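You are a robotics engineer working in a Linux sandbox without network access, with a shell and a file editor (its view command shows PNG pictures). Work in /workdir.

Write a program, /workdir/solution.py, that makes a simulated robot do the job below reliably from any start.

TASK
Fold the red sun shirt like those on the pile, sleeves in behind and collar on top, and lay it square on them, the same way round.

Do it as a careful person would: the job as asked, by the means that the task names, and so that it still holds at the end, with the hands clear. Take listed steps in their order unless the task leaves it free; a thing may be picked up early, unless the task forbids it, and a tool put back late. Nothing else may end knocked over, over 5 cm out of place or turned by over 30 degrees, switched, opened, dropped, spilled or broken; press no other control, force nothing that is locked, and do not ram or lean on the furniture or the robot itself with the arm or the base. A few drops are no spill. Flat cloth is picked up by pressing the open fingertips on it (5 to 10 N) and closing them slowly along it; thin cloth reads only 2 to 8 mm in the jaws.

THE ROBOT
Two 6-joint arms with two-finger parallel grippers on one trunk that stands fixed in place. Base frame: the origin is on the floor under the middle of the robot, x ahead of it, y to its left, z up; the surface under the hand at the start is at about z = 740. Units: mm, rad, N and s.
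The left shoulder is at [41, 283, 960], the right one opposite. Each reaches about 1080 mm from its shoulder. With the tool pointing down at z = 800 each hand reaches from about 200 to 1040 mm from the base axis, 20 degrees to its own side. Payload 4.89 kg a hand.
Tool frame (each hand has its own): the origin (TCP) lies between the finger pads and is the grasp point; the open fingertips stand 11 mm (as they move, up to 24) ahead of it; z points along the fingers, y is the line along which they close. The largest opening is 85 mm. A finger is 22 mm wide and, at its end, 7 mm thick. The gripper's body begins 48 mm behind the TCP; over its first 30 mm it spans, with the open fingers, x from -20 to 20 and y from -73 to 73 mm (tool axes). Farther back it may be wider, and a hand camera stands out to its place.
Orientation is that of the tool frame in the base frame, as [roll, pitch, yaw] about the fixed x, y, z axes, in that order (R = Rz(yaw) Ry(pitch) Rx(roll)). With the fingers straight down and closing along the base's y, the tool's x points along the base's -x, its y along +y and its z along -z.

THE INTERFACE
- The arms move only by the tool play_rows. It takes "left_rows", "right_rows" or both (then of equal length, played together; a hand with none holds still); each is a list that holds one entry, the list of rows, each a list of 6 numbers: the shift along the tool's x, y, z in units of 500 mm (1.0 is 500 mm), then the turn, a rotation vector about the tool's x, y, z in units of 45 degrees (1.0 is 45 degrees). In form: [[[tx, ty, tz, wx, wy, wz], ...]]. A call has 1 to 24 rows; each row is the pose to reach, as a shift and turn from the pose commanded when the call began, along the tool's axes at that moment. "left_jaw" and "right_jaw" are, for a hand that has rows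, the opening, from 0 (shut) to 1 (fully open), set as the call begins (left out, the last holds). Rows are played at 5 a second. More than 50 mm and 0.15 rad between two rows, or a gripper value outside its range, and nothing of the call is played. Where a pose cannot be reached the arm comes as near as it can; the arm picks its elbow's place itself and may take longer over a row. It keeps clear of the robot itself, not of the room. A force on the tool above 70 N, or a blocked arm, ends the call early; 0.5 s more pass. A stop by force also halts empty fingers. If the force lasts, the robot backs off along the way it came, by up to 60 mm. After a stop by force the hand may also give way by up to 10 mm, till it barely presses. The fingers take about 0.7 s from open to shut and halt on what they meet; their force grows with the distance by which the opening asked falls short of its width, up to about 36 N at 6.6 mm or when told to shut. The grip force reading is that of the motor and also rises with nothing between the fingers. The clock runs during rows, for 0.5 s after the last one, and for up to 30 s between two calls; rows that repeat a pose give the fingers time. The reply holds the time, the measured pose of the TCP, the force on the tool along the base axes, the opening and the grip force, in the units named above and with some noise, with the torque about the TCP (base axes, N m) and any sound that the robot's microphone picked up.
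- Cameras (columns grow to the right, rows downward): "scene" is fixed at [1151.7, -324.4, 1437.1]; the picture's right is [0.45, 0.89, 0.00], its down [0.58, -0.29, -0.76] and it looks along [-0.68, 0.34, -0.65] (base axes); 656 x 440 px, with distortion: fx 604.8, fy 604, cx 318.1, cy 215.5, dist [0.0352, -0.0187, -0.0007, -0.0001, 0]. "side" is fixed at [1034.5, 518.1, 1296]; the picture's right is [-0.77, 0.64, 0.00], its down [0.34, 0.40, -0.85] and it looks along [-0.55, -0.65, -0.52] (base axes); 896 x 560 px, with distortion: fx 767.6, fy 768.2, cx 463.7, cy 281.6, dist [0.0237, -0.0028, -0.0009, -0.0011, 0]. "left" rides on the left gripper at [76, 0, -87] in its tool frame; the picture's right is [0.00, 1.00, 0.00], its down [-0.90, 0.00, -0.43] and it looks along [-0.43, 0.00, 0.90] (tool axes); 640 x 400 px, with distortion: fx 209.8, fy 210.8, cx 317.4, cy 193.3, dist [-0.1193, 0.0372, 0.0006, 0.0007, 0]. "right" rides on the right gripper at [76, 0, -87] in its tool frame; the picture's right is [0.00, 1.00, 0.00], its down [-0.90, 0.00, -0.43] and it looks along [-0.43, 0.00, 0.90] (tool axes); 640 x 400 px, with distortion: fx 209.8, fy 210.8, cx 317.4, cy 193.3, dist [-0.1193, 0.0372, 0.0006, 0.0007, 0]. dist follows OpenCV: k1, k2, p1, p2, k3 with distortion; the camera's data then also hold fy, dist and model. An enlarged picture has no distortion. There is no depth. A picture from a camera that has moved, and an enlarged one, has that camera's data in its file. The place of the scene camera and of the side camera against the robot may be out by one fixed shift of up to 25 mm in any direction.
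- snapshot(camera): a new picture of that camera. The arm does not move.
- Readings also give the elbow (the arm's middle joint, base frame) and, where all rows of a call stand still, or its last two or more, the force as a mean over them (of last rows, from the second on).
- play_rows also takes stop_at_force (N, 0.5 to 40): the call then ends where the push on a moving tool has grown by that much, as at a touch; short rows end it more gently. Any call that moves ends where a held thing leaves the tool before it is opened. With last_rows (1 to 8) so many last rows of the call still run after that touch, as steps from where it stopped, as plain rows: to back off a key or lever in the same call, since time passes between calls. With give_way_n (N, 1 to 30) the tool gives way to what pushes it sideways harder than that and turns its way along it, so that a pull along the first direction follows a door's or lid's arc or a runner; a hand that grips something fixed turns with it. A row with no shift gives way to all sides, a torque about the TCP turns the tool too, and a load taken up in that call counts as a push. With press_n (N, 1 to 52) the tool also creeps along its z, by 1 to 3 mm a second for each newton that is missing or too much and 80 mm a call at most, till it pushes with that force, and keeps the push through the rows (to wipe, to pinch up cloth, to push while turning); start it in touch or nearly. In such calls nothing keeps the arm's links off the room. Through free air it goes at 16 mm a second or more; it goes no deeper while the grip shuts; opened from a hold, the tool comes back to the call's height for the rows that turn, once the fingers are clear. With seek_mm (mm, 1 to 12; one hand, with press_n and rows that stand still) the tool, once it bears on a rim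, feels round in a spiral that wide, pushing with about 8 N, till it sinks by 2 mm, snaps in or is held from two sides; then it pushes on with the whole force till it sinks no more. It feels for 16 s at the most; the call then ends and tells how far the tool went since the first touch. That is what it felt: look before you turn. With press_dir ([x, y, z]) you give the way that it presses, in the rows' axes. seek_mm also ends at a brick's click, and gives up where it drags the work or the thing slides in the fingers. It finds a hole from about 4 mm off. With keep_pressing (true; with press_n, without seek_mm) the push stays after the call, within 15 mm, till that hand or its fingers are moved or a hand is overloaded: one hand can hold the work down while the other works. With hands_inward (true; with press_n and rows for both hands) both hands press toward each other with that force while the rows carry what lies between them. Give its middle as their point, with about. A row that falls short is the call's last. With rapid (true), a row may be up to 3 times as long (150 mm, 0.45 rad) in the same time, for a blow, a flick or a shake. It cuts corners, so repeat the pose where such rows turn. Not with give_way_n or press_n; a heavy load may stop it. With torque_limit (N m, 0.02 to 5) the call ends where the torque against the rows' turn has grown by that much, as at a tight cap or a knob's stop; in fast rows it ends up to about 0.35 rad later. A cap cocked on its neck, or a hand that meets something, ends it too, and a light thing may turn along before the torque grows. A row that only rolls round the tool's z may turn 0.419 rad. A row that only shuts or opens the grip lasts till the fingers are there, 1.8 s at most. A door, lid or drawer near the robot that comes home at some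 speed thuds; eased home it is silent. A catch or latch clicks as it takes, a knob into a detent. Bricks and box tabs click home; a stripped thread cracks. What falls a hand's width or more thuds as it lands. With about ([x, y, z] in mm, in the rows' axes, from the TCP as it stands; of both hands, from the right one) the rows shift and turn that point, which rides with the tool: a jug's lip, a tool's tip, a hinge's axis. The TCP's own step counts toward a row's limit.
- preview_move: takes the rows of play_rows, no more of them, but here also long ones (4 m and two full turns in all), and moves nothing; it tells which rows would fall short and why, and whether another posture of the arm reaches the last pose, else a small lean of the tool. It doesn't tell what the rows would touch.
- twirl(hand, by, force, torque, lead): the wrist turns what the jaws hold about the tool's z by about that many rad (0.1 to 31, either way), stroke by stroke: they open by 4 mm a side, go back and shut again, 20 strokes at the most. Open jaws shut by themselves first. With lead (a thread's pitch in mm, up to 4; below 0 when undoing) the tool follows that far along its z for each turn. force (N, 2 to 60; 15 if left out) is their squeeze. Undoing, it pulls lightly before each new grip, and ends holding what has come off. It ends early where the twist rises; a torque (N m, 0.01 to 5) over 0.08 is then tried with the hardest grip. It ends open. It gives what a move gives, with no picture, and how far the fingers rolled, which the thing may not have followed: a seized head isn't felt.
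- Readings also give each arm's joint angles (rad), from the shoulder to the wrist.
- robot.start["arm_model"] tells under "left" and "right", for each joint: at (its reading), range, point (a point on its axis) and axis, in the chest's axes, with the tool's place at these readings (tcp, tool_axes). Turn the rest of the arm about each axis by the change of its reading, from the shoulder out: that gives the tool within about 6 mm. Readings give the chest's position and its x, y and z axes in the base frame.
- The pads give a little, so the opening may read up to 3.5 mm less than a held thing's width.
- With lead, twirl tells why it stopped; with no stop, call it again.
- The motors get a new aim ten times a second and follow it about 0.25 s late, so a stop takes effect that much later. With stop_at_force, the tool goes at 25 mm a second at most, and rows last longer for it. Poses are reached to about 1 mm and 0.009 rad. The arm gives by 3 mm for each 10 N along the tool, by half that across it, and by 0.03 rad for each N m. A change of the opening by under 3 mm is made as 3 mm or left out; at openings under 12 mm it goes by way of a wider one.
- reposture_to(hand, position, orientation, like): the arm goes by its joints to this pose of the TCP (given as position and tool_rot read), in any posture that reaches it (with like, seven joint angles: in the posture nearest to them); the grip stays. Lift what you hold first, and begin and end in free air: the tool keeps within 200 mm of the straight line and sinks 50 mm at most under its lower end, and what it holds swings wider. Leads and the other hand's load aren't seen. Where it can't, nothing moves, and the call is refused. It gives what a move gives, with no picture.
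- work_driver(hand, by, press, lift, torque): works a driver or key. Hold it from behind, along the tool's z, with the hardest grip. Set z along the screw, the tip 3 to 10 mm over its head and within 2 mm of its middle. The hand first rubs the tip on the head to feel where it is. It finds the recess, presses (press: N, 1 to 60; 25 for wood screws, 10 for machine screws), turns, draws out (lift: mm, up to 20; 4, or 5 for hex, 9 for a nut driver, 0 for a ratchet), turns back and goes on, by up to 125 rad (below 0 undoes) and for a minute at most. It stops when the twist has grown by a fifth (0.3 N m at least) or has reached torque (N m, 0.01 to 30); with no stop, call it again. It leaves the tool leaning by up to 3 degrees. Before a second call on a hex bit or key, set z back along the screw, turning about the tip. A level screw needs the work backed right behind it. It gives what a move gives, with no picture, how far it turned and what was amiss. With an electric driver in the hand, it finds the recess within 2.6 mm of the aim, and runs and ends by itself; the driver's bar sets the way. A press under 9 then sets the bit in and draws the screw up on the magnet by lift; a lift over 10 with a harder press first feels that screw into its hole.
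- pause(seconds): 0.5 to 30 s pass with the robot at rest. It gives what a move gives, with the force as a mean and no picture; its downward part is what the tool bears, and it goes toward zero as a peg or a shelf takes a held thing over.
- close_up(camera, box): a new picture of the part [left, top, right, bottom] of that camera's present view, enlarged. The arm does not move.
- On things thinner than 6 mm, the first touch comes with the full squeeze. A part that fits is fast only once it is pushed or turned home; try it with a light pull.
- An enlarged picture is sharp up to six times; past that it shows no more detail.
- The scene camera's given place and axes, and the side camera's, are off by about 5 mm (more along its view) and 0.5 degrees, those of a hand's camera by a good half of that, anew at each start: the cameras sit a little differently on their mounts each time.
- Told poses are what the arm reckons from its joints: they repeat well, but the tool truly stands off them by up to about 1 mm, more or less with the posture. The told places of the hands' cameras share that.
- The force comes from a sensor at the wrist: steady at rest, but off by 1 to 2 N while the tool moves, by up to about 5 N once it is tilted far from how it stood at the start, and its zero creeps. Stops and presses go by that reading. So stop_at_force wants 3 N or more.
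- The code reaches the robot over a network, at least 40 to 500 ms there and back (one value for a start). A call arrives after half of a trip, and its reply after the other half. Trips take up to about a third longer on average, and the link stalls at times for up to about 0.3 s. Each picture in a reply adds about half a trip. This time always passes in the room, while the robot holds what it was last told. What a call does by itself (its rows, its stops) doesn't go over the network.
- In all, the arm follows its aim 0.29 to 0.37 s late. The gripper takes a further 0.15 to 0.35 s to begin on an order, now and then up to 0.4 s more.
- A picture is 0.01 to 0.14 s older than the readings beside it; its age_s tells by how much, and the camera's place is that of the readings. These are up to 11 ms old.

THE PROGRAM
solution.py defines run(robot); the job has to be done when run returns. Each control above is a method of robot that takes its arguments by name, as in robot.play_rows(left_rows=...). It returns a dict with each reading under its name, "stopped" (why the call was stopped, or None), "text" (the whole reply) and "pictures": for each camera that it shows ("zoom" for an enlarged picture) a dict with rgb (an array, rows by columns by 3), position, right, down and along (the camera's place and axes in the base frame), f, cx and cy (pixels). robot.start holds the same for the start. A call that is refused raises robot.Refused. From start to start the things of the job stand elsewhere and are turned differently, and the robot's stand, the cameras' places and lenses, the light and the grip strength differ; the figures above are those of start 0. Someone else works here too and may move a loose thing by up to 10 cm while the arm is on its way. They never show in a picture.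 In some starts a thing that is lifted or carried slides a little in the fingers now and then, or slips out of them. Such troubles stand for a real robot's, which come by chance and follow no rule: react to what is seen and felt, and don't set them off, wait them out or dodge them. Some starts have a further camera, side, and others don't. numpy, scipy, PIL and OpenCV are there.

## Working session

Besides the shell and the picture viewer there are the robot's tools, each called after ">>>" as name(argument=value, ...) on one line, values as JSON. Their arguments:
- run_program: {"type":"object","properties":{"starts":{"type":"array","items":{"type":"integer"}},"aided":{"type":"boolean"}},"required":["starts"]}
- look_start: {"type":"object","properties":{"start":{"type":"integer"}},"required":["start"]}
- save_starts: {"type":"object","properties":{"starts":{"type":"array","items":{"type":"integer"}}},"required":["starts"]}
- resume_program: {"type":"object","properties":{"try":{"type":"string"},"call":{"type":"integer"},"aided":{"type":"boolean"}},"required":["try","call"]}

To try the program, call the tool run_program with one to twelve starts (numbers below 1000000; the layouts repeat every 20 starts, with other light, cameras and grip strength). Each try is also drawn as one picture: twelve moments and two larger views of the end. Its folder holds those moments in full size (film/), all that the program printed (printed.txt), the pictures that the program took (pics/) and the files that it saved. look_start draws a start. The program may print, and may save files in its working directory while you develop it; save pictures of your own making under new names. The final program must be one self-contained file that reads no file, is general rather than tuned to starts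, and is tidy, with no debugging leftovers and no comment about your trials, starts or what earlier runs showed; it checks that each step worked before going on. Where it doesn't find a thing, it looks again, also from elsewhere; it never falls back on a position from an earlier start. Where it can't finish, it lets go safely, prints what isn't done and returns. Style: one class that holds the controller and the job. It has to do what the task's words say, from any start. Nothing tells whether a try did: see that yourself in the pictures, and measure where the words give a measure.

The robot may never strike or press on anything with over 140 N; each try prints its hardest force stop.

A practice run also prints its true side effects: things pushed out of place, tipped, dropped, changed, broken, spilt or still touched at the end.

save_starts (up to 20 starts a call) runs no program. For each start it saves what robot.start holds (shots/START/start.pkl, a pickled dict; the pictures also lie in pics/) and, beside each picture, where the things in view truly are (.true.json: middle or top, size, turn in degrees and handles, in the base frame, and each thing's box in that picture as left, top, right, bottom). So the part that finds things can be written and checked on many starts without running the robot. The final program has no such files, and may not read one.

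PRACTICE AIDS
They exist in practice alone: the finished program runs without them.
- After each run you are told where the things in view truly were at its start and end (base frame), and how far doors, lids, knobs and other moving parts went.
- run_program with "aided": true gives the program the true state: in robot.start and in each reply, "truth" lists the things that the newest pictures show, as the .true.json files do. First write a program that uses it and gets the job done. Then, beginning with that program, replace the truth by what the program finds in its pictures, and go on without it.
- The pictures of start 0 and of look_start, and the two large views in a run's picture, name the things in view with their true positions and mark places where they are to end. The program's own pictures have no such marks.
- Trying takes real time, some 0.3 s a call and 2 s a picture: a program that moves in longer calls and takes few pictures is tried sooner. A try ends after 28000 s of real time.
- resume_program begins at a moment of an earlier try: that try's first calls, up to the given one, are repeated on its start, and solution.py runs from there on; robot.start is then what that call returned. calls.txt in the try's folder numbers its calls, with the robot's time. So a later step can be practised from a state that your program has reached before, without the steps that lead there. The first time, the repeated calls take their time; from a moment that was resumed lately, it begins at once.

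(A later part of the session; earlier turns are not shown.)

```bash
cd /workdir; sed -n 1,380p src/c_job.py
```

```text
# ----- the job -----

HOME = {'left': (at((800, 200), 430), attitude(0, (8, 0))), 'right': (at((760, -330), 250), attitude(0))}
ASIDE = {'left': (at((700, 420), 360), attitude(0)), 'right': HOME['right']}
LOOKOUTS = (HOME['left'], (at((760, 40), 430), attitude(0, (8, 0))), (at((760, 400), 430), attitude(0)))
HEM_FACES = {'pair': 0, 'hem': -90}
ROUNDS = 36
DRAPE = ((150, 262, 60), (215, 248, 65), (205, 205, 65), (125, 120, 60), (45, 38, 55), (10, 14, 55))
REACH = 1035.0
HANGING = 455.0
FIRM_PINCH = 1.2
ROUNDED_EDGE = 5.0
OPEN_TIPS = 12.0        # how much shorter the fingers are when wide open
FOLD_GRIP = 68.0        # how far from its middle each hand holds the packet's fold


class Job:
    """The controller of the two arms, and the job that they do."""

    def __init__(self, robot):
        self.robot = robot
        self.reply = robot.start
        chest = np.array(robot.start['chest position'], float)
        self.arms = {hand: arm_geometry(robot.start['arm_model'][hand], chest) for hand in HANDS}
        self.pose = {hand: self.measured(hand) for hand in HANDS}
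        self.chance = np.random.default_rng(0)
        self.near_edge = self.left_edge = self.pile = self.sight = None
        self.laid = None        # how the shirt was last laid down
        self.held = []          # where the fingers then let go of it
        self.angles = [-50, 30, -20, 60, 0, -90, 90]    # the ways in which to try for a corner, in turn
        self.rounds = self.hem_lays = 0
        self.drawn_by = 0.0     # how far the pile has been drawn toward the robot

    # ----- planning and making moves -----

    def ask(self, control, **arguments):
        try:
            self.reply = {**self.reply, 'stopped': None, **getattr(self.robot, control)(**arguments)}
        except self.robot.Refused as refusal:
            raise Trouble('the robot refused a call (%s)' % refusal)
        return self.reply

    def measured(self, hand):
        """A hand's pose as read: the point between its fingertips, and its axes."""
        axes = Rotation.from_euler('xyz', self.reply[hand + '_tool_rot']).as_matrix()
        return np.array(self.reply[hand + '_position'], float) + FINGERTIP * axes[:, 2], axes

    def spot(self, hand):
        return self.pose[hand][0][:2]

    def height(self, hand):
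        return self.pose[hand][0][2] - TABLE_Z

    def yaw(self, hand):
        return yaw_and_lean(self.pose[hand][1])[0]

    def heading(self, hand, point):
        return bearing(point[:2] - self.arms[hand]['base'][:2])

    def settle(self, options):
        """Picks one of each hand's poses, given as (tips, tool axes, costs), so that both arms reach and keep apart."""
        strain, balls, alone = {}, {}, {}
        for hand, (tip, axes, costs) in options.items():
            strain[hand], balls[hand] = posture(self.arms[hand], tip, axes)
            alone[hand] = np.argmin(strain[hand] + costs)
        found = []
        for order in (HANDS, HANDS[::-1]):
            pick = dict(alone)
            for hand, other in (order, order[::-1]) * 2:
                crowd = crowding(balls[hand], balls[other][pick[other]])
                pick[hand] = np.argmin(strain[hand] + options[hand][2] + crowd)
                if crowd[pick[hand]] == 0 and pick == alone:
                    break
            worst = crowd[pick[hand]] + sum(strain[h][pick[h]] for h in HANDS)
            found.append((worst + sum(options[h][2][pick[h]] for h in HANDS), worst, pick))
            if pick == alone:
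                break
        _, worst, pick = min(found, key=lambda choice: choice[0])
        return {h: (options[h][0][pick[h]], options[h][1][pick[h]]) for h in HANDS}, worst

    @staticmethod
    def fixed(pose):
        return pose[0][None], pose[1][None], np.zeros(1)

    def leaning(self, hand, tip, yaw, wanted):
        """The ways a hand may lean at a point of a path, the cheaper the nearer to the lean wanted."""
        heading = self.heading(hand, tip)
        leans = np.concatenate([[wanted], LEANS @ towards([heading, heading + 90])])
        return np.tile(tip, (len(leans), 1)), attitude(yaw, leans), 0.3 * distance(leans, wanted) ** 2

    def route(self, stops, start=None):
        """Poses along straight lines through the stops, and the worst strain on the way.

        A stop gives for a hand (tip, yaw), which leaves its lean free, or (tip, tool axes)."""
        poses, worst = [dict(start or self.pose)], 0.0
        for stop in stops:
            begin = poses[-1]
            yaws = {hand: yaw_and_lean(begin[hand][1])[0] for hand in stop}
            swings = {hand: wrap((yaw_and_lean(turn)[0] if np.ndim(turn) else turn) - yaws[hand])
                      for hand, (_, turn) in stop.items()}
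            pieces = int(np.ceil(max(max(distance(stop[h][0], begin[h][0]) / 90, abs(swings[h]) / 30, 1)
                                     for h in stop)))
            for k in range(1, pieces + 1):
                options = {hand: self.fixed(poses[-1][hand]) for hand in HANDS}
                for hand, (tip, turn) in stop.items():
                    here = begin[hand][0] + (tip - begin[hand][0]) * k / pieces
                    lean = yaw_and_lean(poses[-1][hand][1])[1]
                    if np.ndim(turn) and k == pieces:
                        options[hand] = self.fixed((tip, turn))
                        continue
                    lean = lean + (yaw_and_lean(turn)[1] - lean) / (pieces - k + 1) if np.ndim(turn) else lean / 2
                    options[hand] = self.leaning(hand, here, yaws[hand] + swings[hand] * k / pieces, lean)
                pose, strain = self.settle(options)
                poses.append(pose)
                worst = max(worst, strain)
        return poses, worst

    def play(self, rows, jaws=None, **how):
        """Plays rows of poses for the hands that they name; tells whether the hands got there."""
        for hand in rows[0]:
            tip, axes = self.pose[hand]
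            tcp = tip - FINGERTIP * axes[:, 2]
            how[hand + '_rows'] = [[[*(axes.T @ (to - FINGERTIP * turn[:, 2] - tcp) / 500).tolist(),
                                     *(Rotation.from_matrix(axes.T @ turn).as_rotvec() / (np.pi / 4)).tolist()]
                                    for to, turn in (row[hand] for row in rows)]]
            if jaws and hand in jaws:
                how[hand + '_jaw'] = jaws[hand] / FULL_OPENING
        arrived = not self.ask('play_rows', **how)['stopped']
        for hand, (tip, axes) in rows[-1].items():
            real_tip, real_axes = self.measured(hand)
            turned = Rotation.from_matrix(axes.T @ real_axes).magnitude() > 0.02
            self.pose[hand] = real_tip if distance(real_tip, tip) > 1.5 else tip, real_axes if turned else axes
            arrived = arrived and distance(real_tip, tip) < 15
        return arrived

    def follow(self, poses, hands, step=45.0, jaws=None):
        """Moves the hands from where they are through the poses after the first."""
        rows, last = [], self.pose
        for pose in poses[1:]:
            turns = {h: Rotation.from_matrix(last[h][1].T @ pose[h][1]).as_rotvec() for h in hands}
            count = int(np.ceil(max(max(distance(pose[h][0], last[h][0]) / step, np.linalg.norm(turns[h]) / 0.14, 0.01)
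                                    for h in hands)))
            rows += [{h: (last[h][0] + (pose[h][0] - last[h][0]) * share,
                          last[h][1] @ Rotation.from_rotvec(turns[h] * share).as_matrix()) for h in hands}
                     for share in np.arange(1, count + 1) / count]
            last = pose
        for first in range(0, len(rows), 24):
            if not self.play(rows[first:first + 24], None if first else jaws):
                raise Trouble('a move ended early (%s)' % (self.reply['stopped'] or 'it fell short'))

    def travel(self, *ways, step=45.0, jaws=None, anyhow=False):
        """Goes the first of the ways, each a list of stops, that is within reach; if anyhow, else the easiest."""
        routes = []
        for stops in ways:
            routes.append(self.route(stops))
            if routes[-1][1] < FORBIDDEN:
                break
        poses, strain = min(routes, key=lambda route: route[1])
        if strain >= FORBIDDEN and not anyhow:
            raise Trouble('a path is out of reach')
        self.follow(poses, [hand for hand in HANDS if any(hand in stop for stop in ways[0])], step, jaws)

    def move_empty(self, goal, jaws=None):
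        """Takes empty hands through free air, together or one after the other."""
        ways = [goal], *([{hand: goal[hand]}, goal] for hand in goal)
        try:
            self.travel(*ways, jaws=jaws, anyhow=True)
        except Trouble:
            if 'left the tool' not in (self.reply['stopped'] or ''):
                raise
            self.travel(*ways, jaws=jaws, anyhow=True)

    def stay(self, hands, jaws, **how):
        self.play([{hand: self.pose[hand] for hand in hands}] * 2, jaws, **how)

    # ----- holding cloth -----

    def holds(self, hand):
        return 0.5 < self.reply[hand + '_width'] < 18

    def usable(self, hand):
        """The points of the shirt at which a hand may pinch it."""
        points = self.sight.points
        gap = -lookup(depth_map(hull_mask(self.pile.corners)), points)
        return points[(distance(points, self.arms[hand]['base'][:2]) < REACH) & (gap > 40)
                      & (points[:, 0] > self.near_edge + 6) & (points[:, 1] < self.left_edge - 6)]

    def nearest_usable(self, hand, spot, within=45.0):
        points = self.usable(hand)
        if not len(points) or distance(points, spot).min() > within:
            return None
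        nearest = points[np.argmin(distance(points, spot))]
        return points[distance(points, nearest) < 12].mean(0)

    def grips(self, spots, closing, leeway, turn=0.0):
        """Poses for pinching at {hand: spot}, closing in about that direction, for a hand that is then to turn."""
        options = {hand: self.fixed(ASIDE[hand]) for hand in HANDS}
        for hand, spot in spots.items():
            heading = self.heading(hand, spot)
            ways = [(heading + wrap(closing + 90 + off - heading, 180) + flip, off, tilt)
                    for off in np.linspace(-leeway, leeway, 2 * int(leeway // 10) + 1)
                    for flip in (0, 180) for tilt in range(-20, 50, 5)]
            axes = np.array([attitude(yaw, tilt * towards(yaw)) for yaw, _, tilt in ways])
            costs = np.array([0.5 * tilt ** 2 + 0.3 * off ** 2 + 0.1 * wrap(yaw + turn - heading) ** 2
                              for yaw, off, tilt in ways])
            # Leaning fingers touch with their rear corners, which are set on the spot.
            tips = np.array([at(spot + np.clip(tilt / 2, -8, 8) * towards(yaw), 4) for yaw, _, tilt in ways])
            options[hand] = tips, axes, costs + posture(self.arms[hand], tips + [0, 0, 66], axes)[0]
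        return self.settle(options)

    def pinch(self, grips, hands, opening=26.0, top=12.0, floor=0.0):
        """Pinches up cloth that lies between the heights floor and top; a thin pinch is tried again farther in."""
        self.move_empty({h: (at(grips[h][0], top + 70), grips[h][1]) if h in hands else grips[h] for h in HANDS},
                        jaws={hand: opening for hand in hands})
        self.travel([{h: (at(grips[h][0], top + 14), grips[h][1]) for h in hands}], anyhow=True)
        for hand in hands:
            spot, axes = grips[hand][0][:2], grips[hand][1]
            around = self.sight.points[distance(self.sight.points, spot) < 50]
            inward = unit(around.mean(0) - spot) if len(around) else np.zeros(2)
            for attempt in range(3):
                if attempt:
                    spot = spot + 8 * inward
                    self.stay([hand], {hand: opening})
                    self.travel([{hand: (at(spot, top + 14), axes)}], anyhow=True)
                heights = np.linspace(top + 14, floor - 4, 4 + int((top - floor) // 50))[1:]
                self.play([{hand: (at(spot, height), axes)} for height in heights], stop_at_force=4)
                self.stay([hand], {hand: 0}, press_n=6, press_dir=(-axes[2]).tolist())
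                if self.reply[hand + '_width'] > FIRM_PINCH:
                    break
            if not self.holds(hand):
                raise Trouble('the fingers caught no cloth')

    def carry(self, hands, *ways, step=45.0):
        self.travel(*ways, step=step)
        if not all(self.holds(hand) for hand in hands):
            raise Trouble('the cloth slipped from the fingers')

    def release(self, hands, opening=36.0):
        self.held = [self.spot(hand) for hand in hands]
        self.stay(hands, {hand: opening for hand in hands})
        height = max(self.height(hand) for hand in hands) + 70
        self.travel([{hand: (at(self.spot(hand), height), self.yaw(hand)) for hand in hands}], anyhow=True)

    def let_go(self):
        """Lays down whatever the hands hold, and lifts them clear."""
        self.pose = {hand: self.measured(hand) for hand in HANDS}
        aloft = [hand for hand in HANDS if self.holds(hand) and self.height(hand) > 130]
        if len(aloft) == 2:
            shift = np.array([850, self.pile_left() + 300]) - (self.spot('left') + self.spot('right')) / 2
            self.travel([{h: (at(self.spot(h) + shift, height), self.yaw(h)) for h in HANDS}
                         for height in (self.height('left'), 30)], anyhow=True)
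            self.release(HANDS)
        elif aloft:
            self.move_empty({hand: ASIDE[hand] for hand in HANDS if hand not in aloft})
            self.lay_strip(aloft[0])
        elif low := [hand for hand in HANDS if self.height(hand) <= 130]:
            self.release(low)

    # ----- looking -----

    def snapshot(self, camera):
        return self.ask('snapshot', camera=camera)['pictures'][camera]

    def pile_left(self):
        return self.pile.corners[:, 1].max()

    def view_stack(self, near):
        """Looks down on the sun near a point: the print's frame, its height and the cloth around it; or None."""
        pictures, suns = [], []
        for side in (-55, 55):
            self.move_empty({'right': (at(near + [45, side], 270), 0)}, jaws={'right': FULL_OPENING})
            pictures.append(self.snapshot('right'))
            seen = [sun for sun in find_suns(plan_view(pictures[-1], 50)) if distance(sun, near) < 110]
            if not seen:
                return None
            suns.append(min(seen, key=lambda sun: distance(sun, near)))
        height = min(np.arange(-10, 150, 0.5),
                     key=lambda h: distance(*(seen_at(p, sun, 50, h) for p, sun in zip(pictures, suns))))
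        views = [plan_view(picture, height) for picture in pictures]
        frame = find_print((views[0] + views[1]) / 2, near, 130)
        parts = blobs(cloth_mask(views[0]) & cloth_mask(views[1]), 10000)
        parts = [part for part in parts if frame and lookup(part, frame.origin)]
        return (frame, height, parts[0]) if parts else None

    def feel_height(self, spot, guess):
        """The height of the cloth at a spot, by a light touch of the shut right hand."""
        self.move_empty({'right': (at(spot, guess + 32), 0)}, jaws={'right': 12})
        axes = self.pose['right'][1]
        self.play([{'right': (at(spot, height), axes)} for height in np.linspace(guess + 32, 0, 9)[1:]], stop_at_force=3)
        height = self.height('right')
        self.move_empty({'right': (at(spot, height + 60), 0)})
        return height

    def measure_pile(self, near):
        """The pile whose sun lies near a point, or None if no neatly folded shirt is there."""
        stack = self.view_stack(near)
        if stack is None:
            return None
        sun, height, mask = stack
        u, v = local(sun, GRID[mask]).T
        fold = u[np.abs(v) < 40].min()
        half_width = np.ptp(v[(np.abs(u) < 30) & (np.abs(v) < 125)]) / 2 + ROUNDED_EDGE
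        corners = place(sun, [(along, side * half_width) for along in (fold, COLLAR_U - SUN_U) for side in (1, -1)])
        if height < 5 or not 70 < half_width < 120 or not -125 < fold < -45 or mask[hull_mask(corners)].mean() < 0.7:
            return None
        return Pile(sun.origin, Frame(place(sun, (fold, 0)), sun.angle), self.feel_height(sun.origin, height),
                    half_width, COLLAR_U - SUN_U - fold, corners)

    def pile_sun(self, picture):
        """Where a picture shows the sun that is nearest to the pile's, or None."""
        suns = [sun for sun in find_suns(plan_view(picture, self.pile.height)) if distance(sun, self.pile.sun) < 140]
        return min(suns, key=lambda sun: distance(sun, self.pile.sun), default=None)

    def survey(self):
        """Finds the table's edges and the pile."""
        for lookout in LOOKOUTS:
            self.move_empty({'left': lookout, 'right': HOME['right']})
            picture = self.snapshot('left')
            self.near_edge, self.left_edge = table_edges(plan_view(picture, 0)) or (self.near_edge, self.left_edge)
            if self.pile is None:
                for sun in find_suns(plan_view(self.snapshot('right'), 40)) + find_suns(plan_view(picture, 40)):
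                    if distance(sun, self.arms['right']['base'][:2]) < 950:
                        self.pile = self.pile or self.measure_pile(sun)
            if self.pile and self.near_edge:
                return
        raise Trouble('the pile or the table was not found')

    def track_pile(self, picture):
        """Measures the pile again if the picture shows that it was moved."""
        sun = self.pile_sun(picture)
        if sun is not None and distance(sun, self.pile.sun) > 30:
            moved = self.measure_pile(sun)
            if moved and abs(moved.height - self.pile.height) < 6:
                self.pile = moved
            self.move_empty({'right': HOME['right']})

    def look(self, height=6.0):
        """Looks down on the shirt, whose outline lies about so high over the table."""
        for lookout in LOOKOUTS:
            self.move_empty({'left': lookout, 'right': HOME['right']}, jaws={hand: FULL_OPENING for hand in HANDS})
            picture = self.snapshot('left')
            self.track_pile(picture)
            outlines = [seen_at(picture, self.pile.corners, level, height) for level in (0, self.pile.height)]
            free = ~morph(hull_mask(np.concatenate(outlines)), cv2.MORPH_DILATE, 24)
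            view = plan_view(picture, height)
            parts = blobs(cloth_mask(view) & free, 9000)
            if not parts:
                continue
            pixels = project(picture, [at(point, height) for point in outline(parts[0])])
            size = picture['rgb'].shape[1::-1]
            box = [*np.clip(pixels.min(0) - 16, 0, size), *np.clip(pixels.max(0) + 16, 0, size)]
            zoom = plan_view(self.ask('close_up', camera='left', box=[int(b) for b in box])['pictures']['zoom'], height)
            sharp = morph(zoom.sum(2) > 0, cv2.MORPH_ERODE, 3)
            view[sharp] = zoom[sharp]
            self.sight = make_sight(view, (blobs(cloth_mask(view) & free, 9000) or parts)[0])
            return
        raise Trouble('the shirt is not in sight')

    # ----- spreading the shirt out -----

    def lay_strip(self, hand):
        """Lifts the shirt that one hand holds and draws it out over the table."""
        y = max(-50, self.pile_left() + 90)
        if hand == 'left':
            path = [((830, (self.spot(hand)[1] + 100) / 2), 400), ((830, y + 20), 560), ((830, y), 520),
                    ((830, y + 380), 110), ((830, min(y + 520, self.left_edge - 80)), 18)]
        else:
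            path = [((820, self.spot(hand)[1]), 480), ((820, y + 20), 480), ((800, y + 230), 30)]
        path.insert(0, (self.spot(hand), max(60, self.height(hand) + 20)))
        self.carry([hand], *([{hand: (at(xy, height), yaw if k else self.yaw(hand))} for k, (xy, height) in enumerate(path)]
                             for yaw in (self.yaw(hand), 0)))
        self.release([hand])
        self.laid = 'strip'

    def lay_by_one(self, target):
        """Picks the shirt up near a point and lays it out as a strip; tells whether a hand could reach."""
        for hand in HANDS:
            spot = self.nearest_usable(hand, target)
            if spot is not None:
                grips, strain = self.grips({hand: spot}, 90, 90)
```

```bash
cd /workdir; sed -n 380,730p src/c_job.py
```

```text
                grips, strain = self.grips({hand: spot}, 90, 90)
                if strain < FORBIDDEN:
                    self.pinch(grips, [hand], top=30)
                    self.lay_strip(hand)
                    return True
        return False

    @staticmethod
    def pair(yaws, middle, height, angle, half, lean=None):
        """A stop for two hands that hold the shirt between them and face that way."""
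        stop = {}
        for hand, side in zip(HANDS, (1, -1)):
            yaw = yaws[hand] + angle
            stop[hand] = (at(middle + side * half * towards(angle + 90), height),
                          yaw if lean is None else attitude(yaw, lean * towards(angle)))
        return stop

    def hang(self, left, right, across=False):
        """Lifts the shirt by two points and pulls it taut: the hands' yaws and half their span, or None.

        The fingers close across the line between the points if asked to, else as suits the arms."""
        spots = {hand: self.nearest_usable(hand, target) for hand, target in zip(HANDS, (left, right))}
        if any(spot is None for spot in spots.values()):
            return None
        middle, half = (spots['left'] + spots['right']) / 2, distance(*spots.values()) / 2
        angle = wrap(bearing(spots['left'] - spots['right']) - 90)
        if abs(angle) > 115:
            return None
        grips, strain = self.grips(spots, *((angle, 20) if across else (angle + 90, 90)), -angle)
        yaws = {hand: yaw_and_lean(grips[hand][1])[0] - angle for hand in HANDS}
        aloft = np.array([self.near_edge + 160, max(95, self.pile_left() + 50 + half)])
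        stops = [self.pair(yaws, middle + 25 * unit(aloft - middle), 80, angle, 0.97 * half),
                 self.pair(yaws, aloft + [15, -25], 300, 0.55 * angle, 0.95 * half),
                 self.pair(yaws, aloft, HANGING, -5, 0.95 * half)]
        if max(strain, self.route(stops, grips)[1]) >= FORBIDDEN:
            return None
        self.pinch(grips, HANDS, top=15)
        self.carry(HANDS, stops)
        spans = np.linspace(0.95 * half, max(275, half), 8)[1:]
        self.play([{hand: (tip, self.pose[hand][1]) for hand, (tip, _) in self.pair(yaws, aloft, HANGING, -5, span).items()}
                   for span in spans], stop_at_force=3)
        if not all(self.holds(hand) for hand in HANDS):
            raise Trouble('the cloth slipped from the fingers')
        return yaws, distance(self.spot('left'), self.spot('right')) / 2 - 6

    def lay_toward_robot(self, yaws, half):
        """Touches the hanging shirt down far off and draws it flat toward the table's near edge."""
        lane = max(70, self.pile_left() + max(240, half + 50))
        end = np.array([self.near_edge + 43, lane + 25])
        ways = []
        for far in range(1085, 940, -15):
            ways.append([self.pair(yaws, np.array([900, lane + 10]), HANGING - 5, -5, half),
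                         self.pair(yaws, np.array([far, lane]), 440, -5, half),
                         self.pair(yaws, np.array([far, lane]), 395, -5, half),
                         self.pair(yaws, end + [107, -5], 70, -3, half, 45),
                         self.pair(yaws, end + [42, 0], 25, -1, half, 40),
                         self.pair(yaws, end, 14, 0, half, 40)])
        self.carry(HANDS, *ways, step=48)
        self.release(HANDS)

    def lay_sideways(self, yaws, half, shake_out):
        """Lays the shirt that hangs by its hem across the table, collar to the left.

        Sleeves hang toward the side that lay underneath. To shake them out, the other side is set down first."""
        x, last = self.near_edge + 222, max(-70, self.pile_left() + 62)
        first = min(last + 470, self.left_edge - 150)
        path = [(x, first - 230, HANGING)]
        if shake_out:
            path += [(x, first - 230, 410), (x, first - 20, 190), (x, first - 20, 330)]
        path += [(x, first, 445), (x, first - 10, 395), (x - 8, last + 100, 70), (x - 10, last, 15)]
        self.carry(HANDS, [self.pair(yaws, np.array(xy), height, -90, half) for *xy, height in path], step=48)
        self.release(HANDS)

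    def lay_by_two(self, spots):
        """Stretches the shirt between two points and lays it down; tells whether the hands could reach."""
        left, right = sorted(spots, key=lambda spot: -spot[1])
        hold = self.hang(left, right) or self.hang(right, left)
        if hold:
            self.lay_toward_robot(*hold)
            self.laid = 'pair'
        return bool(hold)

    def lay_by_hem(self, facing, front_up):
        """Lays the shirt out by its hem, turning it over if its front is up and the hands can swap corners."""
        left, right = (corner(self.sight.points, facing + off) for off in (45, -45))
        if front_up and (hold := self.hang(right + 5 * towards(facing), left + 5 * towards(facing), across=True)):
            self.lay_sideways(*hold, False)
        elif hold := self.hang(left, right):
            self.lay_sideways(*hold, not front_up)
        self.laid = 'hem' if hold else None
        return bool(hold)

    def likely_ends(self, laid, sleeves):
        """Two points to stretch the shirt between, its sleeves where they can be told; or None."""
        points, sure = self.sight.points, [sleeve for sleeve in sleeves if sleeve.score > 0.35]
        if len(sure) == 2:
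            return [sleeve.spot for sleeve in sure]
        for spot in self.held if laid else []:
            if sure and (distance(spot, sure[0].other) < 160 or laid == 'strip' and distance(spot, sure[0].spot) > 300):
                return [spot, sure[0].spot]
        if laid == 'strip':
            return [self.held[0], corner(points, bearing(points.mean(0) - self.held[0]))]
        if laid == 'hem':
            return [corner(points, 30), corner(points, 150)]
        return None

    def open_up(self):
        """Makes the move that brings the shirt nearest to lying flat, by what shows and how it was last laid."""
        laid, self.laid = self.laid, None
        self.hem_lays = self.hem_lays + 1 if laid == 'hem' else 0
        if laid in HEM_FACES and self.hem_lays < 3:
            score, facing = find_hem(self.sight, HEM_FACES[laid])
            # Laid by its sleeves, the shirt has its top turned over, so the sun then tells nothing.
            front_up = self.sight.letters or self.sight.sun and laid != 'pair'
            if score > (0.5 if laid == 'pair' else 0.15) and self.lay_by_hem(facing, front_up):
                return
        sleeves = find_sleeves(self.sight)
        ends = self.likely_ends(laid, sleeves)
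        if ends and distance(*ends) > 150 and self.lay_by_two(ends):
            return
        odds = [(sleeve.score * self.chance.uniform(0.5, 1), sleeve.spot) for sleeve in sleeves]
        guesses = [spot for score, spot in sorted(odds, key=lambda odd: -odd[0]) if score > 0.08]
        guesses += [corner(self.sight.points, angle) for angle in self.angles]
        self.angles = self.angles[1:] + self.angles[:1]
        if not any(self.lay_by_one(guess) for guess in guesses):
            raise Trouble('the shirt is out of reach')

    def spread(self):
        """Works on the shirt till it lies flat with its back up, and gives its frame."""
        while self.rounds < ROUNDS:
            self.rounds += 1
            self.look()
            frame, flatness = fit_flat(self.sight)
            if not self.sight.sun and flatness > max(0.5, 0.82 - 0.006 * self.rounds):
                self.laid = None
                return frame
            self.open_up()
        raise Trouble('it could not be spread out')

    # ----- folding -----

    def fold_over(self, moves, closing, leeway, arc, landing):
        """Takes cloth through a low arc for each (spot, target) of moves, with one hand each."""
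        plans = []
        for hands in (HANDS, HANDS[::-1]):
            paths = dict(zip(hands, moves))
            grips, strain = self.grips({hand: path[0] for hand, path in paths.items()}, closing, leeway)
            stops = [{hand: (at(grips[hand][0][:2] + (target - spot) * (1 - np.cos(turn)) / 2,
                                10 + (landing - 10) * turn / np.pi + arc * distance(spot, target) / 2 * np.sin(turn)),
                             yaw_and_lean(grips[hand][1])[0]) for hand, (spot, target) in paths.items()}
                     for turn in np.radians([25, 50, 75, 100, 125, 150, 177])]
            plans.append((max(strain, self.route(stops, grips)[1]), grips, stops, list(paths)))
        strain, grips, stops, hands = min(plans, key=lambda plan: plan[0])
        if strain >= FORBIDDEN:
            raise Trouble('a fold is out of reach')
        self.pinch(grips, hands, top=landing)
        self.carry(hands, stops, step=25)
        self.release(hands)

    def refit(self, frame, folded):
        """Looks at the shirt, of which these sides are folded in, and gives its frame anew."""
        self.look(8)
        lines = [(COLLAR, 7)]
        for side in (1, -1):
            crease = line((-60, self.pile.half_width), (-380, self.pile.half_width))
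            lines += [(points * [1, side], slack) for points, slack in
                      ([(crease, 25)] if side in folded else [(SHOULDER, 8), (SIDE, 14)])]
        frame, fits = fit_outlines(self.sight, frame, lines, 20, 6)
        if fits[0] < 0.4:
            raise Trouble('the collar no longer lies flat')
        return frame

    def fold_side(self, frame, side, creases):
        """Folds a side in by its sleeve and its hem, with the crease so far from the middle at those two."""
        uv = local(frame, np.concatenate([self.usable(hand) for hand in HANDS])) * [1, side]
        moves = []
        for part, angle, crease, bend in zip((uv[:, 0] > -235, uv[:, 0] <= -235), (70, 120), creases, (34, 10)):
            u, v = corner(uv[part], angle)
            moves.append(place(frame, [(u, side * v), (u, side * (2 * crease + bend - v))]))
        self.fold_over(moves, frame.angle + 90, 10 if side == 1 else 90, 0.55, 15)

    def turn_cuff_in(self, frame, side):
        """Turns in a cuff that has fallen back over the crease, if one shows as a step in the outline."""
        levels = np.arange(-35, -160, -4)
        reach = profile(self.sight, frame, side, levels)
        first = np.argmax(reach[4:] - reach[:-4])
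        crease, cuff = reach[first], reach[first + 4:first + 9].max()
        if reach[first + 4] - crease < 7:
            return False
        spot = levels[first] - 24, side * max(crease + 13, cuff - 8)
        self.fold_over([place(frame, [spot, (-115, -side * 5)])], frame.angle, 20, 0.6, 22)
        return True

    def fold_sides(self, frame):
        """Folds both sides in with their sleeves; gives the shirt's frame."""
        wanted = self.pile.half_width - np.array([7, 14])
        creases, folded = wanted, []
        for side in (-1, 1):
            self.fold_side(frame, side, creases)
            folded.append(side)
            frame = self.refit(frame, folded)
            if self.turn_cuff_in(frame, side):
                frame = self.refit(frame, folded)
            made = profile(self.sight, frame, side, range(-40, -400, -20))
            if np.abs(made[:10] - self.pile.half_width).max() > 22 or made.max() > self.pile.half_width + 22:
                raise Trouble('a side did not fold in straight')
            creases = wanted + 0.6 * (wanted - [np.median(made[:7]), made[-1]]).clip(-12, 12)
        return frame

    def fold_hem(self, frame):
        """Folds the hem up to the shoulders; gives the frame of the packet, at the middle of that fold."""
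        left, right = (profile(self.sight, frame, side, (-50, -80, -110, -360, -380, -400)) for side in (1, -1))
        upper, lower = ((left - right) / 2).reshape(2, 3).mean(1)
        uv = local(frame, self.usable('right'))
        moves = []
        for v in (60, -60):
            u = uv[np.abs(uv[:, 1] - lower - v) < 8, 0].min(initial=0) + 12
            moves.append(place(frame, [(u, lower + v), (2 * (COLLAR_U - self.pile.length) - u - 37, upper + v)]))
        self.fold_over(moves, frame.angle, 30, 0.6, 25)
        return frame

    def find_packet(self, frame):
        """Looks at the folded shirt, which lies about in that frame; gives the frame at the middle of its fold."""
        self.look(14)
        angle = min(frame.angle + np.arange(-10, 10.1, 0.5),
                    key=lambda a: np.ptp(np.percentile(self.sight.points @ towards(a + 90), [3, 97])))
        frame = Frame(frame.origin, angle)
        u, v = local(frame, self.sight.points).T
        middle = np.percentile(v, [3, 97]).mean()
        fold = u[np.abs(v - middle) < 40].min()
        self.size = u.max() - fold, np.ptp(v), middle
        if abs(u.max() - fold - self.pile.length) > 30 or abs(np.ptp(v) - 2 * self.pile.half_width) > 40:
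            raise Trouble('the packet is not the size of the pile')
        return Frame(place(frame, (fold, middle)), angle)

    # ----- stacking -----

    def fold_grips(self, packet, facing):
        """Poses for pinching the packet's fold, and the same as holds in a frame there that faces the given way."""
        frame = Frame(place(packet, (13, 0)), facing)
        grips, strain = self.grips({hand: place(frame, (0, side * FOLD_GRIP)) for hand, side in zip(HANDS, (1, -1))},
                                   facing, 0, -facing / 2)
        if strain >= FORBIDDEN:
            raise Trouble('the packet is out of reach')
        unturn = Rotation.from_euler('z', -facing, degrees=True).as_matrix()
        return grips, {hand: (local(frame, tip[:2]), unturn @ axes) for hand, (tip, axes) in grips.items()}

    def by_fold(self, holds, frame, along, height, lean):
        """A stop at which the hands keep their holds and lean forward by about so much, and its strain."""
        turns = np.array([(-ahead, frame.angle + skew) for ahead in range(0, 81, 5) for skew in range(-35, 36, 5)])
        costs = 0.3 * (turns[:, 0] + lean) ** 2 + (turns[:, 1] - frame.angle) ** 2
        turns = Rotation.from_euler('yz', turns, degrees=True).as_matrix()
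        return self.settle({hand: (np.tile(at(place(frame, offset + [along, 0]), height), (len(turns), 1)),
                                   turns @ axes, costs) for hand, (offset, axes) in holds.items()})

    def drape_stops(self, holds, nearer=0.0):
        """The stops for laying the hanging packet on the pile, were that so much nearer, and their worst strain."""
        stops = [self.by_fold(holds, self.pile.fold, along - nearer, self.pile.height + height, lean)
                 for along, height, lean in DRAPE]
        return [stop for stop, _ in stops], max(strain for _, strain in stops)

    def draw_pile_near(self, holds):
        """Slides the pile toward the robot under a light press, if the left arm can't reach its far end."""
        needed = next((nearer for nearer in range(0, 180, 10) if self.drape_stops(holds, nearer)[1] < EASY), None)
        if needed is None:
            raise Trouble('the pile is out of reach')
        if needed == 0:
            return
        before, way = self.pile, -towards(self.pile.fold.angle)
        spot, axes = before.corners.mean(0), attitude(before.fold.angle)
        top = before.height - OPEN_TIPS
        self.move_empty({'right': (at(spot, top + 25), axes)}, jaws={'right': FULL_OPENING})
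        self.play([{'right': (at(spot, top + height), axes)} for height in (12, 0, -12)], stop_at_force=4)
        self.stay(['right'], None, press_n=8)
        self.play([{'right': (at(spot + part * way, self.height('right')), axes)}
                   for part in np.linspace(0, needed + 14, 10)[1:]], press_n=8)
        self.move_empty({'right': (at(self.spot('right'), top + 60), axes)})
        self.drawn_by += needed + 6
        self.pile = self.measure_pile(before.sun + (needed + 6) * way)
        if self.pile is None:
            self.pile = before
            raise Trouble('the pile was lost from sight')
        self.drawn_by += (self.pile.sun - before.sun) @ way - needed - 6

    def push_pile_back(self):
        """Slides the pile back to where it stood, with the open fingertips low against its near edge."""
        if self.drawn_by < 5:
            return
        fold = self.pile.fold
        axes = attitude(fold.angle, 35 * towards(fold.angle))

        def stop(along, height):
            return {'right': (at(place(fold, (along, 0)), height), axes)}

        self.move_empty({'left': ASIDE['left'], **stop(-45, 120)}, jaws={'right': FULL_OPENING})
        self.travel([stop(-40, 1), stop(self.drawn_by + 3, 1)], step=16, anyhow=True)
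        self.move_empty(stop(self.drawn_by - 40, 8))
        self.move_empty(stop(self.drawn_by - 45, 130))
        shift = self.drawn_by * towards(fold.angle)
        self.pile = self.pile._replace(sun=self.pile.sun + shift, fold=Frame(fold.origin + shift, fold.angle),
                                       corners=self.pile.corners + shift)
        self.drawn_by = 0.0

    def drape(self, holds, approach):
        """Carries the packet through the stops of approach, and lays it on the pile from its collar to its fold."""
        stops = self.drape_stops(holds)[0]
        self.carry(HANDS, approach + stops[:1], step=32)
        self.carry(HANDS, stops[1:], step=22)
        self.stay(HANDS, {hand: 36 for hand in HANDS})
        self.travel([self.by_fold(holds, self.pile.fold, -50, self.pile.height + height, lean)[0]
                     for height, lean in ((38, 45), (130, 30))], step=25, anyhow=True)
        self.move_empty({'left': ASIDE['left']})

    def stack(self, frame):
        """Lifts the packet by its fold with both hands, turns it and lays it on the pile with its front up."""
        packet = self.find_packet(frame)
        facing = wrap(packet.angle + 180)
        self.draw_pile_near(self.fold_grips(packet, facing)[1])
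        packet = self.find_packet(frame)
        grips, holds = self.fold_grips(packet, facing)
        self.pinch(grips, HANDS, 40, 25)
        start = Frame(packet.origin, facing)
        halfway = Frame((packet.origin + self.pile.corners.mean(0)) / 2, (facing + self.pile.fold.angle) / 2)
        self.drape(holds, [self.by_fold(holds, *stop)[0] for stop in
                           ((start, -30, 90, 0), (start, -55, 190, 0), (start, -30, 290, 0), (halfway, 0, 300, 30))])
        self.result = self.view_stack(self.pile.sun)
        self.push_pile_back()

    def work(self):
        self.survey()
        while True:
            try:
                self.stack(self.fold_hem(self.fold_sides(self.spread())))
                return
            except Trouble:
                self.let_go()
                if self.rounds >= ROUNDS:
                    raise

    def run(self):
        try:
            self.work()
        except Trouble as trouble:
            print('Not done: the shirt does not lie folded on the pile, because %s.' % trouble)
        self.move_empty(ASIDE)


def run(robot):
    Job(robot).run()
```

```bash
cd /workdir; cat src/z_dev.py; cat build.sh; cat dev/crop.py; cat dev/cat.py; ls runs/032_start16
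```

```text
# ===== development wrapper =====
import sys, time, pickle, os, traceback
RESUME = None
TROUBLES = 0
ROUNDS = 12


def _r(x):
    return np.round(np.asarray(x, float)).astype(int).tolist()


def _pile(p):
    if len(p) == 5:
        sun = Frame(*p[0])
        return Pile(sun.origin, Frame(place(sun, (COLLAR_U - SUN_U - p[3], 0)), sun.angle), *p[1:])
    return Pile(p[0], Frame(*p[1]), *p[2:])


class Dev(Job):
    n = 0
    calls = 0

    def ask(s, control, **a):
        s.calls += 1
        r = Job.ask(s, control, **a)
        if control == 'snapshot':
            s.wide = r['pictures'][a['camera']]
        if control == 'close_up':
            s.zoom = r['pictures']['zoom']
        for t in r.get('truth') or []:
            if 'own_corners' in t:
                s.truth = t
        return r

    def play(s, rows, jaws=None, **how):
        t = time.time(); ok = Job.play(s, rows, jaws, **dict(how)); r = s.reply
        print('    play', s.calls, len(rows), {k: v for k, v in how.items() if k != 'press_dir'} or '', 't', r['time'],
              *['%s %s yaw%.0f lean%.0f e%.0f w%s' % (h[0].upper(), _r(s.measured(h)[0] - [0, 0, 740]), s.yaw(h), np.hypot(*yaw_and_lean(s.pose[h][1])[1]),
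                                              np.linalg.norm(s.measured(h)[0] - rows[-1][h][0]), r[h + '_width']) for h in rows[0]],
              (r['stopped'] or '')[:70] if 'stop_at_force' not in how else '', 'real %.0f' % (time.time() - t))
        for l in r['text'].split('\n'):
            if 'reach' in l or 'sound' in l or 'heard' in l:
                print('   !', l[:200])
        return ok

    def picture(s, view, name, marks=()):
        im = np.ascontiguousarray(view[:400, :840][::-1, ::-1, ::-1].astype('u1'))
        px = lambda p: (int((600 - p[1]) / CELL), int((1160 - p[0]) / CELL))
        for p, c in marks:
            cv2.circle(im, px(p), 4, c, 1)
        s.n += 1
        cv2.imwrite('%02d_%s.png' % (s.n, name), im)

    def look(s, height=6.0):
        Job.look(s, height)
        g = s.sight; marks = []
        t = getattr(s, 'truth', None)
        if t:
            marks = list(zip([*t['own_corners'], t['neck']], [(0, 255, 0)] * 2 + [(255, 0, 0)] * 2 + [(255, 255, 255)]))
        name = str(s.laid) if height == 6 else 'fold'
        s.picture(g.view[:, 280:][:, :560].repeat(1, 0) if 0 else g.view, name, marks)
        state = {k: getattr(s, k) for k in ('near_edge', 'left_edge', 'laid', 'held')}
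        state['pile'] = (s.pile.sun, tuple(s.pile.fold), *s.pile[2:]); state['drawn_by'] = s.drawn_by
        pickle.dump(dict(p=s.wide, z=s.zoom, height=height, state=state, truth=t, calls=s.calls), open('st%02d.pkl' % s.n, 'wb'))
        if height == 6:
            fr, flat = fit_flat(g)
            print('LOOK', s.n, 'call', s.calls, 't', s.reply['time'], s.laid, 'sun' * int(g.sun) + '/' + 'letters' * int(g.letters), 'flat %.2f' % flat, _r(fr.origin), round(fr.angle),
                  'sleeves', [('%.2f' % a, _r(b)) for a, b, c in find_sleeves(g)],
                  'hem %.2f %.0f' % find_hem(g, HEM_FACES[s.laid]) if s.laid in HEM_FACES else '')
        else:
            print('LOOK', s.n, 'call', s.calls, 't', s.reply['time'], 'fold')
        if t:
            print('  truth', [_r(c[:2]) for c in t['own_corners']], _r(t['neck']), t['lies_open'])

    def view_stack(s, near):
        r = Job.view_stack(s, near)
        print('STACK', r and (_r(r[0].origin), round(r[0].angle, 1), r[1]))
        s.picture(plan_view(s.wide, r[1] if r else 60), 'stack')
        if r and r[1] > 48:
            s.shot('top', at(r[0].origin + 35 * towards(r[0].angle), 70), 150, 'right')
        return r

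    def shot(s, name, centre, half=170, cam=None):
        cam = cam or s.cam
        p = s.robot.snapshot(camera=cam)['pictures'][cam]; s.calls += 2
        c = np.asarray(centre, float); px = project(p, c); r = p['f'] * half / np.linalg.norm(c - p['position'])
        H, W = p['rgb'].shape[:2]
        box = [int(np.clip(v, 0, m)) for v, m in zip((px[0] - r * 1.4, px[1] - r, px[0] + r * 1.4, px[1] + r), (W, H, W, H))]
        z = s.robot.close_up(camera=cam, box=box)['pictures']['zoom']
        s.k = getattr(s, 'k', 0) + 1
        cv2.imwrite('s%02d_%s.png' % (s.k, name), z['rgb'][..., ::-1])

    def carry(s, hands, *ways, step=45.0):
        Job.carry(s, hands, *ways, step=step)
        if step == 32:
            s.shot('hang', (s.pose['right'][0] + s.pose['left'][0]) / 2 - [0, 0, 130], 170, s.cam)

    def let_go(s):
        print('TROUBLE', sys.exc_info()[1])
        Job.let_go(s)
        s.troubles = getattr(s, 'troubles', 0) + 1
        if s.troubles > TROUBLES:
            s.rounds = ROUNDS


def _traced(name):
    def call(s, *a, **k):
        show = lambda x: (round(float(x), 1) if np.ndim(x) == 0 else _r(x)) if isinstance(x, (np.ndarray, float, np.floating)) else \
            [show(y) for y in x] if isinstance(x, (list, tuple)) else '..' if isinstance(x, dict) else x
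        print('  >', name, show(list(a)))
        r = getattr(Job, name)(s, *a, **k)
        if r is not None and r is not True:
            print('  <', name, show(r))
        return r
    return call


for _name in 'measure_pile feel_height lay_by_one lay_by_two lay_by_hem hang fold_over fold_side turn_cuff_in fold_sides fold_hem find_packet stack draw_pile_near push_pile_back'.split():
    setattr(Dev, _name, _traced(_name))


def run(robot):
    sys.stdout = open('log.txt', 'w', buffering=1)
    try:
        if RESUME:
            robot.start.setdefault('arm_model', pickle.load(open('/workdir/shots/0/start.pkl', 'rb'))['arm_model'])
        job = Dev(robot)
        job.cam = 'side' if RESUME or 'side' in robot.start['pictures'] else 'scene'
        if RESUME:
            state = pickle.load(open(RESUME, 'rb'))['state']
            state['pile'] = _pile(state['pile'])
            state['laid'] = {'turn': 'hem'}.get(state['laid'], state['laid'])
            job.__dict__.update(state); job.survey = lambda: None
        job.run()
        job.shot('end', at(job.pile.corners.mean(0), 60), 120)
        print('TRUTH', getattr(job, 'truth', None))
        print('END t', job.reply['time'], 'size', getattr(job, 'size', None), 'edges', job.near_edge, job.left_edge)
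    except Exception:
        print(traceback.format_exc())
cd /workdir/src
cat a_head.py b_vision.py c_job.py > core.py
if [ "$1" = dev ]; then cat core.py z_dev.py > ../solution.py; else cp core.py ../solution.py; fi
if [ -n "$2" ]; then sed -i "s#^RESUME = None#RESUME = '/workdir/runs/$2'#" ../solution.py; fi
python3 -m py_compile ../solution.py && wc -l ../solution.py
import sys; sys.path.insert(0,'/workdir/dev')
from st import *
from mont import mont
# crop.py u0 u1 v0 v1 mmpp cols  files...  (frame from fit_flat of the first state named before ':')
u0,u1,v0,v1,s,cols=map(float,sys.argv[1:7]); ims=[]
for a in sys.argv[7:]:
    run,ns=a.split(':'); ns=ns.split(',')
    j=load('/workdir/runs/%s/st%02d.pkl'%(run,int(ns[0].strip('-')))); fr,fl=fit_flat(j.sight)
    for n in ns:
        if n.endswith('-'): continue
        d=pickle.load(open('/workdir/runs/%s/st%02d.pkl'%(run,int(n)),'rb'))
        uu,vv=np.meshgrid(np.arange(u1,u0,-s),np.arange(v1,v0,-s),indexing='ij'); xy=place(fr,np.stack([uu,vv],-1))
        px=project(d['z'],np.concatenate([xy,np.full(xy.shape[:2]+(1,),740+d['height'])],-1)).astype('f4')
        im=np.ascontiguousarray(cv2.remap(d['z']['rgb'],px[...,0],px[...,1],cv2.INTER_CUBIC)[...,::-1])
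        if d['truth']:
            for c in d['truth']['own_corners']:
                u,v=local(fr,np.array(c[:2])); q=(int((v1-v)/s),int((u1-u)/s)); cv2.circle(im,q,4,(255,0,0),1); cv2.putText(im,'%d'%(c[2]-740),(q[0]+5,q[1]),0,.4,(255,255,255),1)
        cv2.putText(im,run+' '+n,(3,14),0,.5,(0,255,255),1); ims.append(im)
mont(ims,cols=int(cols),w=ims[0].shape[1])
import sys,cv2,numpy as np
# cat.py height files... : side by side
H=int(sys.argv[1]); ims=[cv2.imread(f) for f in sys.argv[2:]]
ims=[cv2.resize(i,(int(i.shape[1]*H/i.shape[0]),H),interpolation=cv2.INTER_AREA) for i in ims]
rows=[[]]
for i in ims:
    if sum(j.shape[1] for j in rows[-1])+i.shape[1]>2000 and rows[-1]: rows.append([])
    rows[-1].append(i)
rows=[np.hstack(r) for r in rows]; W=max(r.shape[1] for r in rows)
cv2.imwrite('/workdir/dev/m.png',np.vstack([np.pad(r,((0,2),(0,W-r.shape[1]),(0,0))) for r in rows]))
01_stack.png
02_None.png
03_strip.png
04_pair.png
05_hem.png
06_fold.png
07_fold.png
08_fold.png
09_stack.png
10_fold.png
11_stack.png
calls.txt
film
film.png
log.txt
pics
printed.txt
s01_hang.png
s02_top.png
s03_end.png
solution.py
st02.pkl
st03.pkl
st04.pkl
st05.pkl
st06.pkl
st07.pkl
st08.pkl
st10.pkl
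```

```bash
cd /workdir/dev; python3 cat.py 400 ../runs/032_start16/s0{1,2,3}_*.png ../runs/032_start1/s0{1,2,3}_*.png ../runs/032_start0/s0{1,2,3}_*.png; grep -v "  play" ../runs/032_start16/log.txt | cut -c1-250 | tail -40
```

```text
  > hang [[913, 265], [914, -15]]
  < hang ['..', 149.3]
LOOK 5 call 55 t 115.4 hem / flat 0.86 [839, 333] 91 sleeves [('0.58', [1064, 244]), ('0.56', [626, 238])] hem 0.99 -90
  truth [[1000, -84], [692, -74], [612, 253], [1068, 248]] [843, 336, 743] 0.94
  > fold_sides [[[839, 333], 90.6]]
  > fold_side [[[839, 333], 90.6], -1, [86, 79]]
  > fold_over [[[[1067, 248], [818, 245]], [[984, -76], [871, -77]]], 180.6, 90, 0.6, 15]
LOOK 6 call 67 t 143.5 fold
  truth [[890, -75], [709, -81], [612, 245], [820, 236]] [840, 338, 742] 0.69
  > turn_cuff_in [[[820, 334], 95.7], -1]
  < turn_cuff_in False
  > fold_side [[[820, 334], 95.7], 1, [88, 81]]
  > fold_over [[[[647, 255], [797, 270]], [[718, -71], [830, -60]]], 185.7, 10, 0.6, 15]
LOOK 7 call 79 t 176.2 fold
  truth [[886, -77], [837, -63], [761, 269], [819, 234]] [836, 338, 742] 0.51
  > turn_cuff_in [[[815, 333], 94.9], 1]
  < turn_cuff_in False
  < fold_sides [[815, 333], 94.9]
  > fold_hem [[[815, 333], 94.9]]
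  > fold_over [[[[794, -78], [756, 267]], [[915, -78], [874, 288]]], 94.9, 30, 0.6, 25]
  < fold_hem [[815, 333], 94.9]
  > stack [[[815, 333], 94.9]]
  > find_packet [[[815, 333], 94.9]]
LOOK 8 call 91 t 207.4 fold
  truth [[833, 312], [808, 280], [764, 262], [821, 227]] [838, 330, 742] 0.27
  < find_packet [[829, 109], 93.9]
  > draw_pile_near ['..']
  > measure_pile [[768, -256]]
STACK ([767, -254], -16.8, np.float64(35.5))
  > feel_height [[767, -254], 35.5]
  < feel_height 41.9
  < measure_pile [[767, -254], [[697, -233], -16.8], 41.9, 93.4, 228.7, [[724, -144], [670, -322], [943, -210], [889, -389]]]
  > find_packet [[[815, 333], 94.9]]
LOOK 10 call 106 t 229.7 fold
  truth [[833, 312], [808, 280], [764, 262], [821, 227]] [838, 330, 742] 0.27
  < find_packet [[830, 110], 94.4]
STACK ([790, -251], -17.9, np.float64(74.0))
  > push_pile_back []
TRUTH {'name': 'red sun shirt', 'centre': [934.0, -291.0, 795.0], 'corners': [[864.0, -190.0, 799.0], [813.0, -354.0, 798.0], [1005.0, -420.0, 777.0], [1065.0, -218.0, 775.0]], 'top_z': 820.0, 'own_corners': [[1018.0, -212.0, 742.0], [967.0, -349.0, 
END t 284.8 size (np.float64(228.96043289843797), np.float64(196.40561321210285), np.float64(1.8296770242317137)) edges 628.25 571.5
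```

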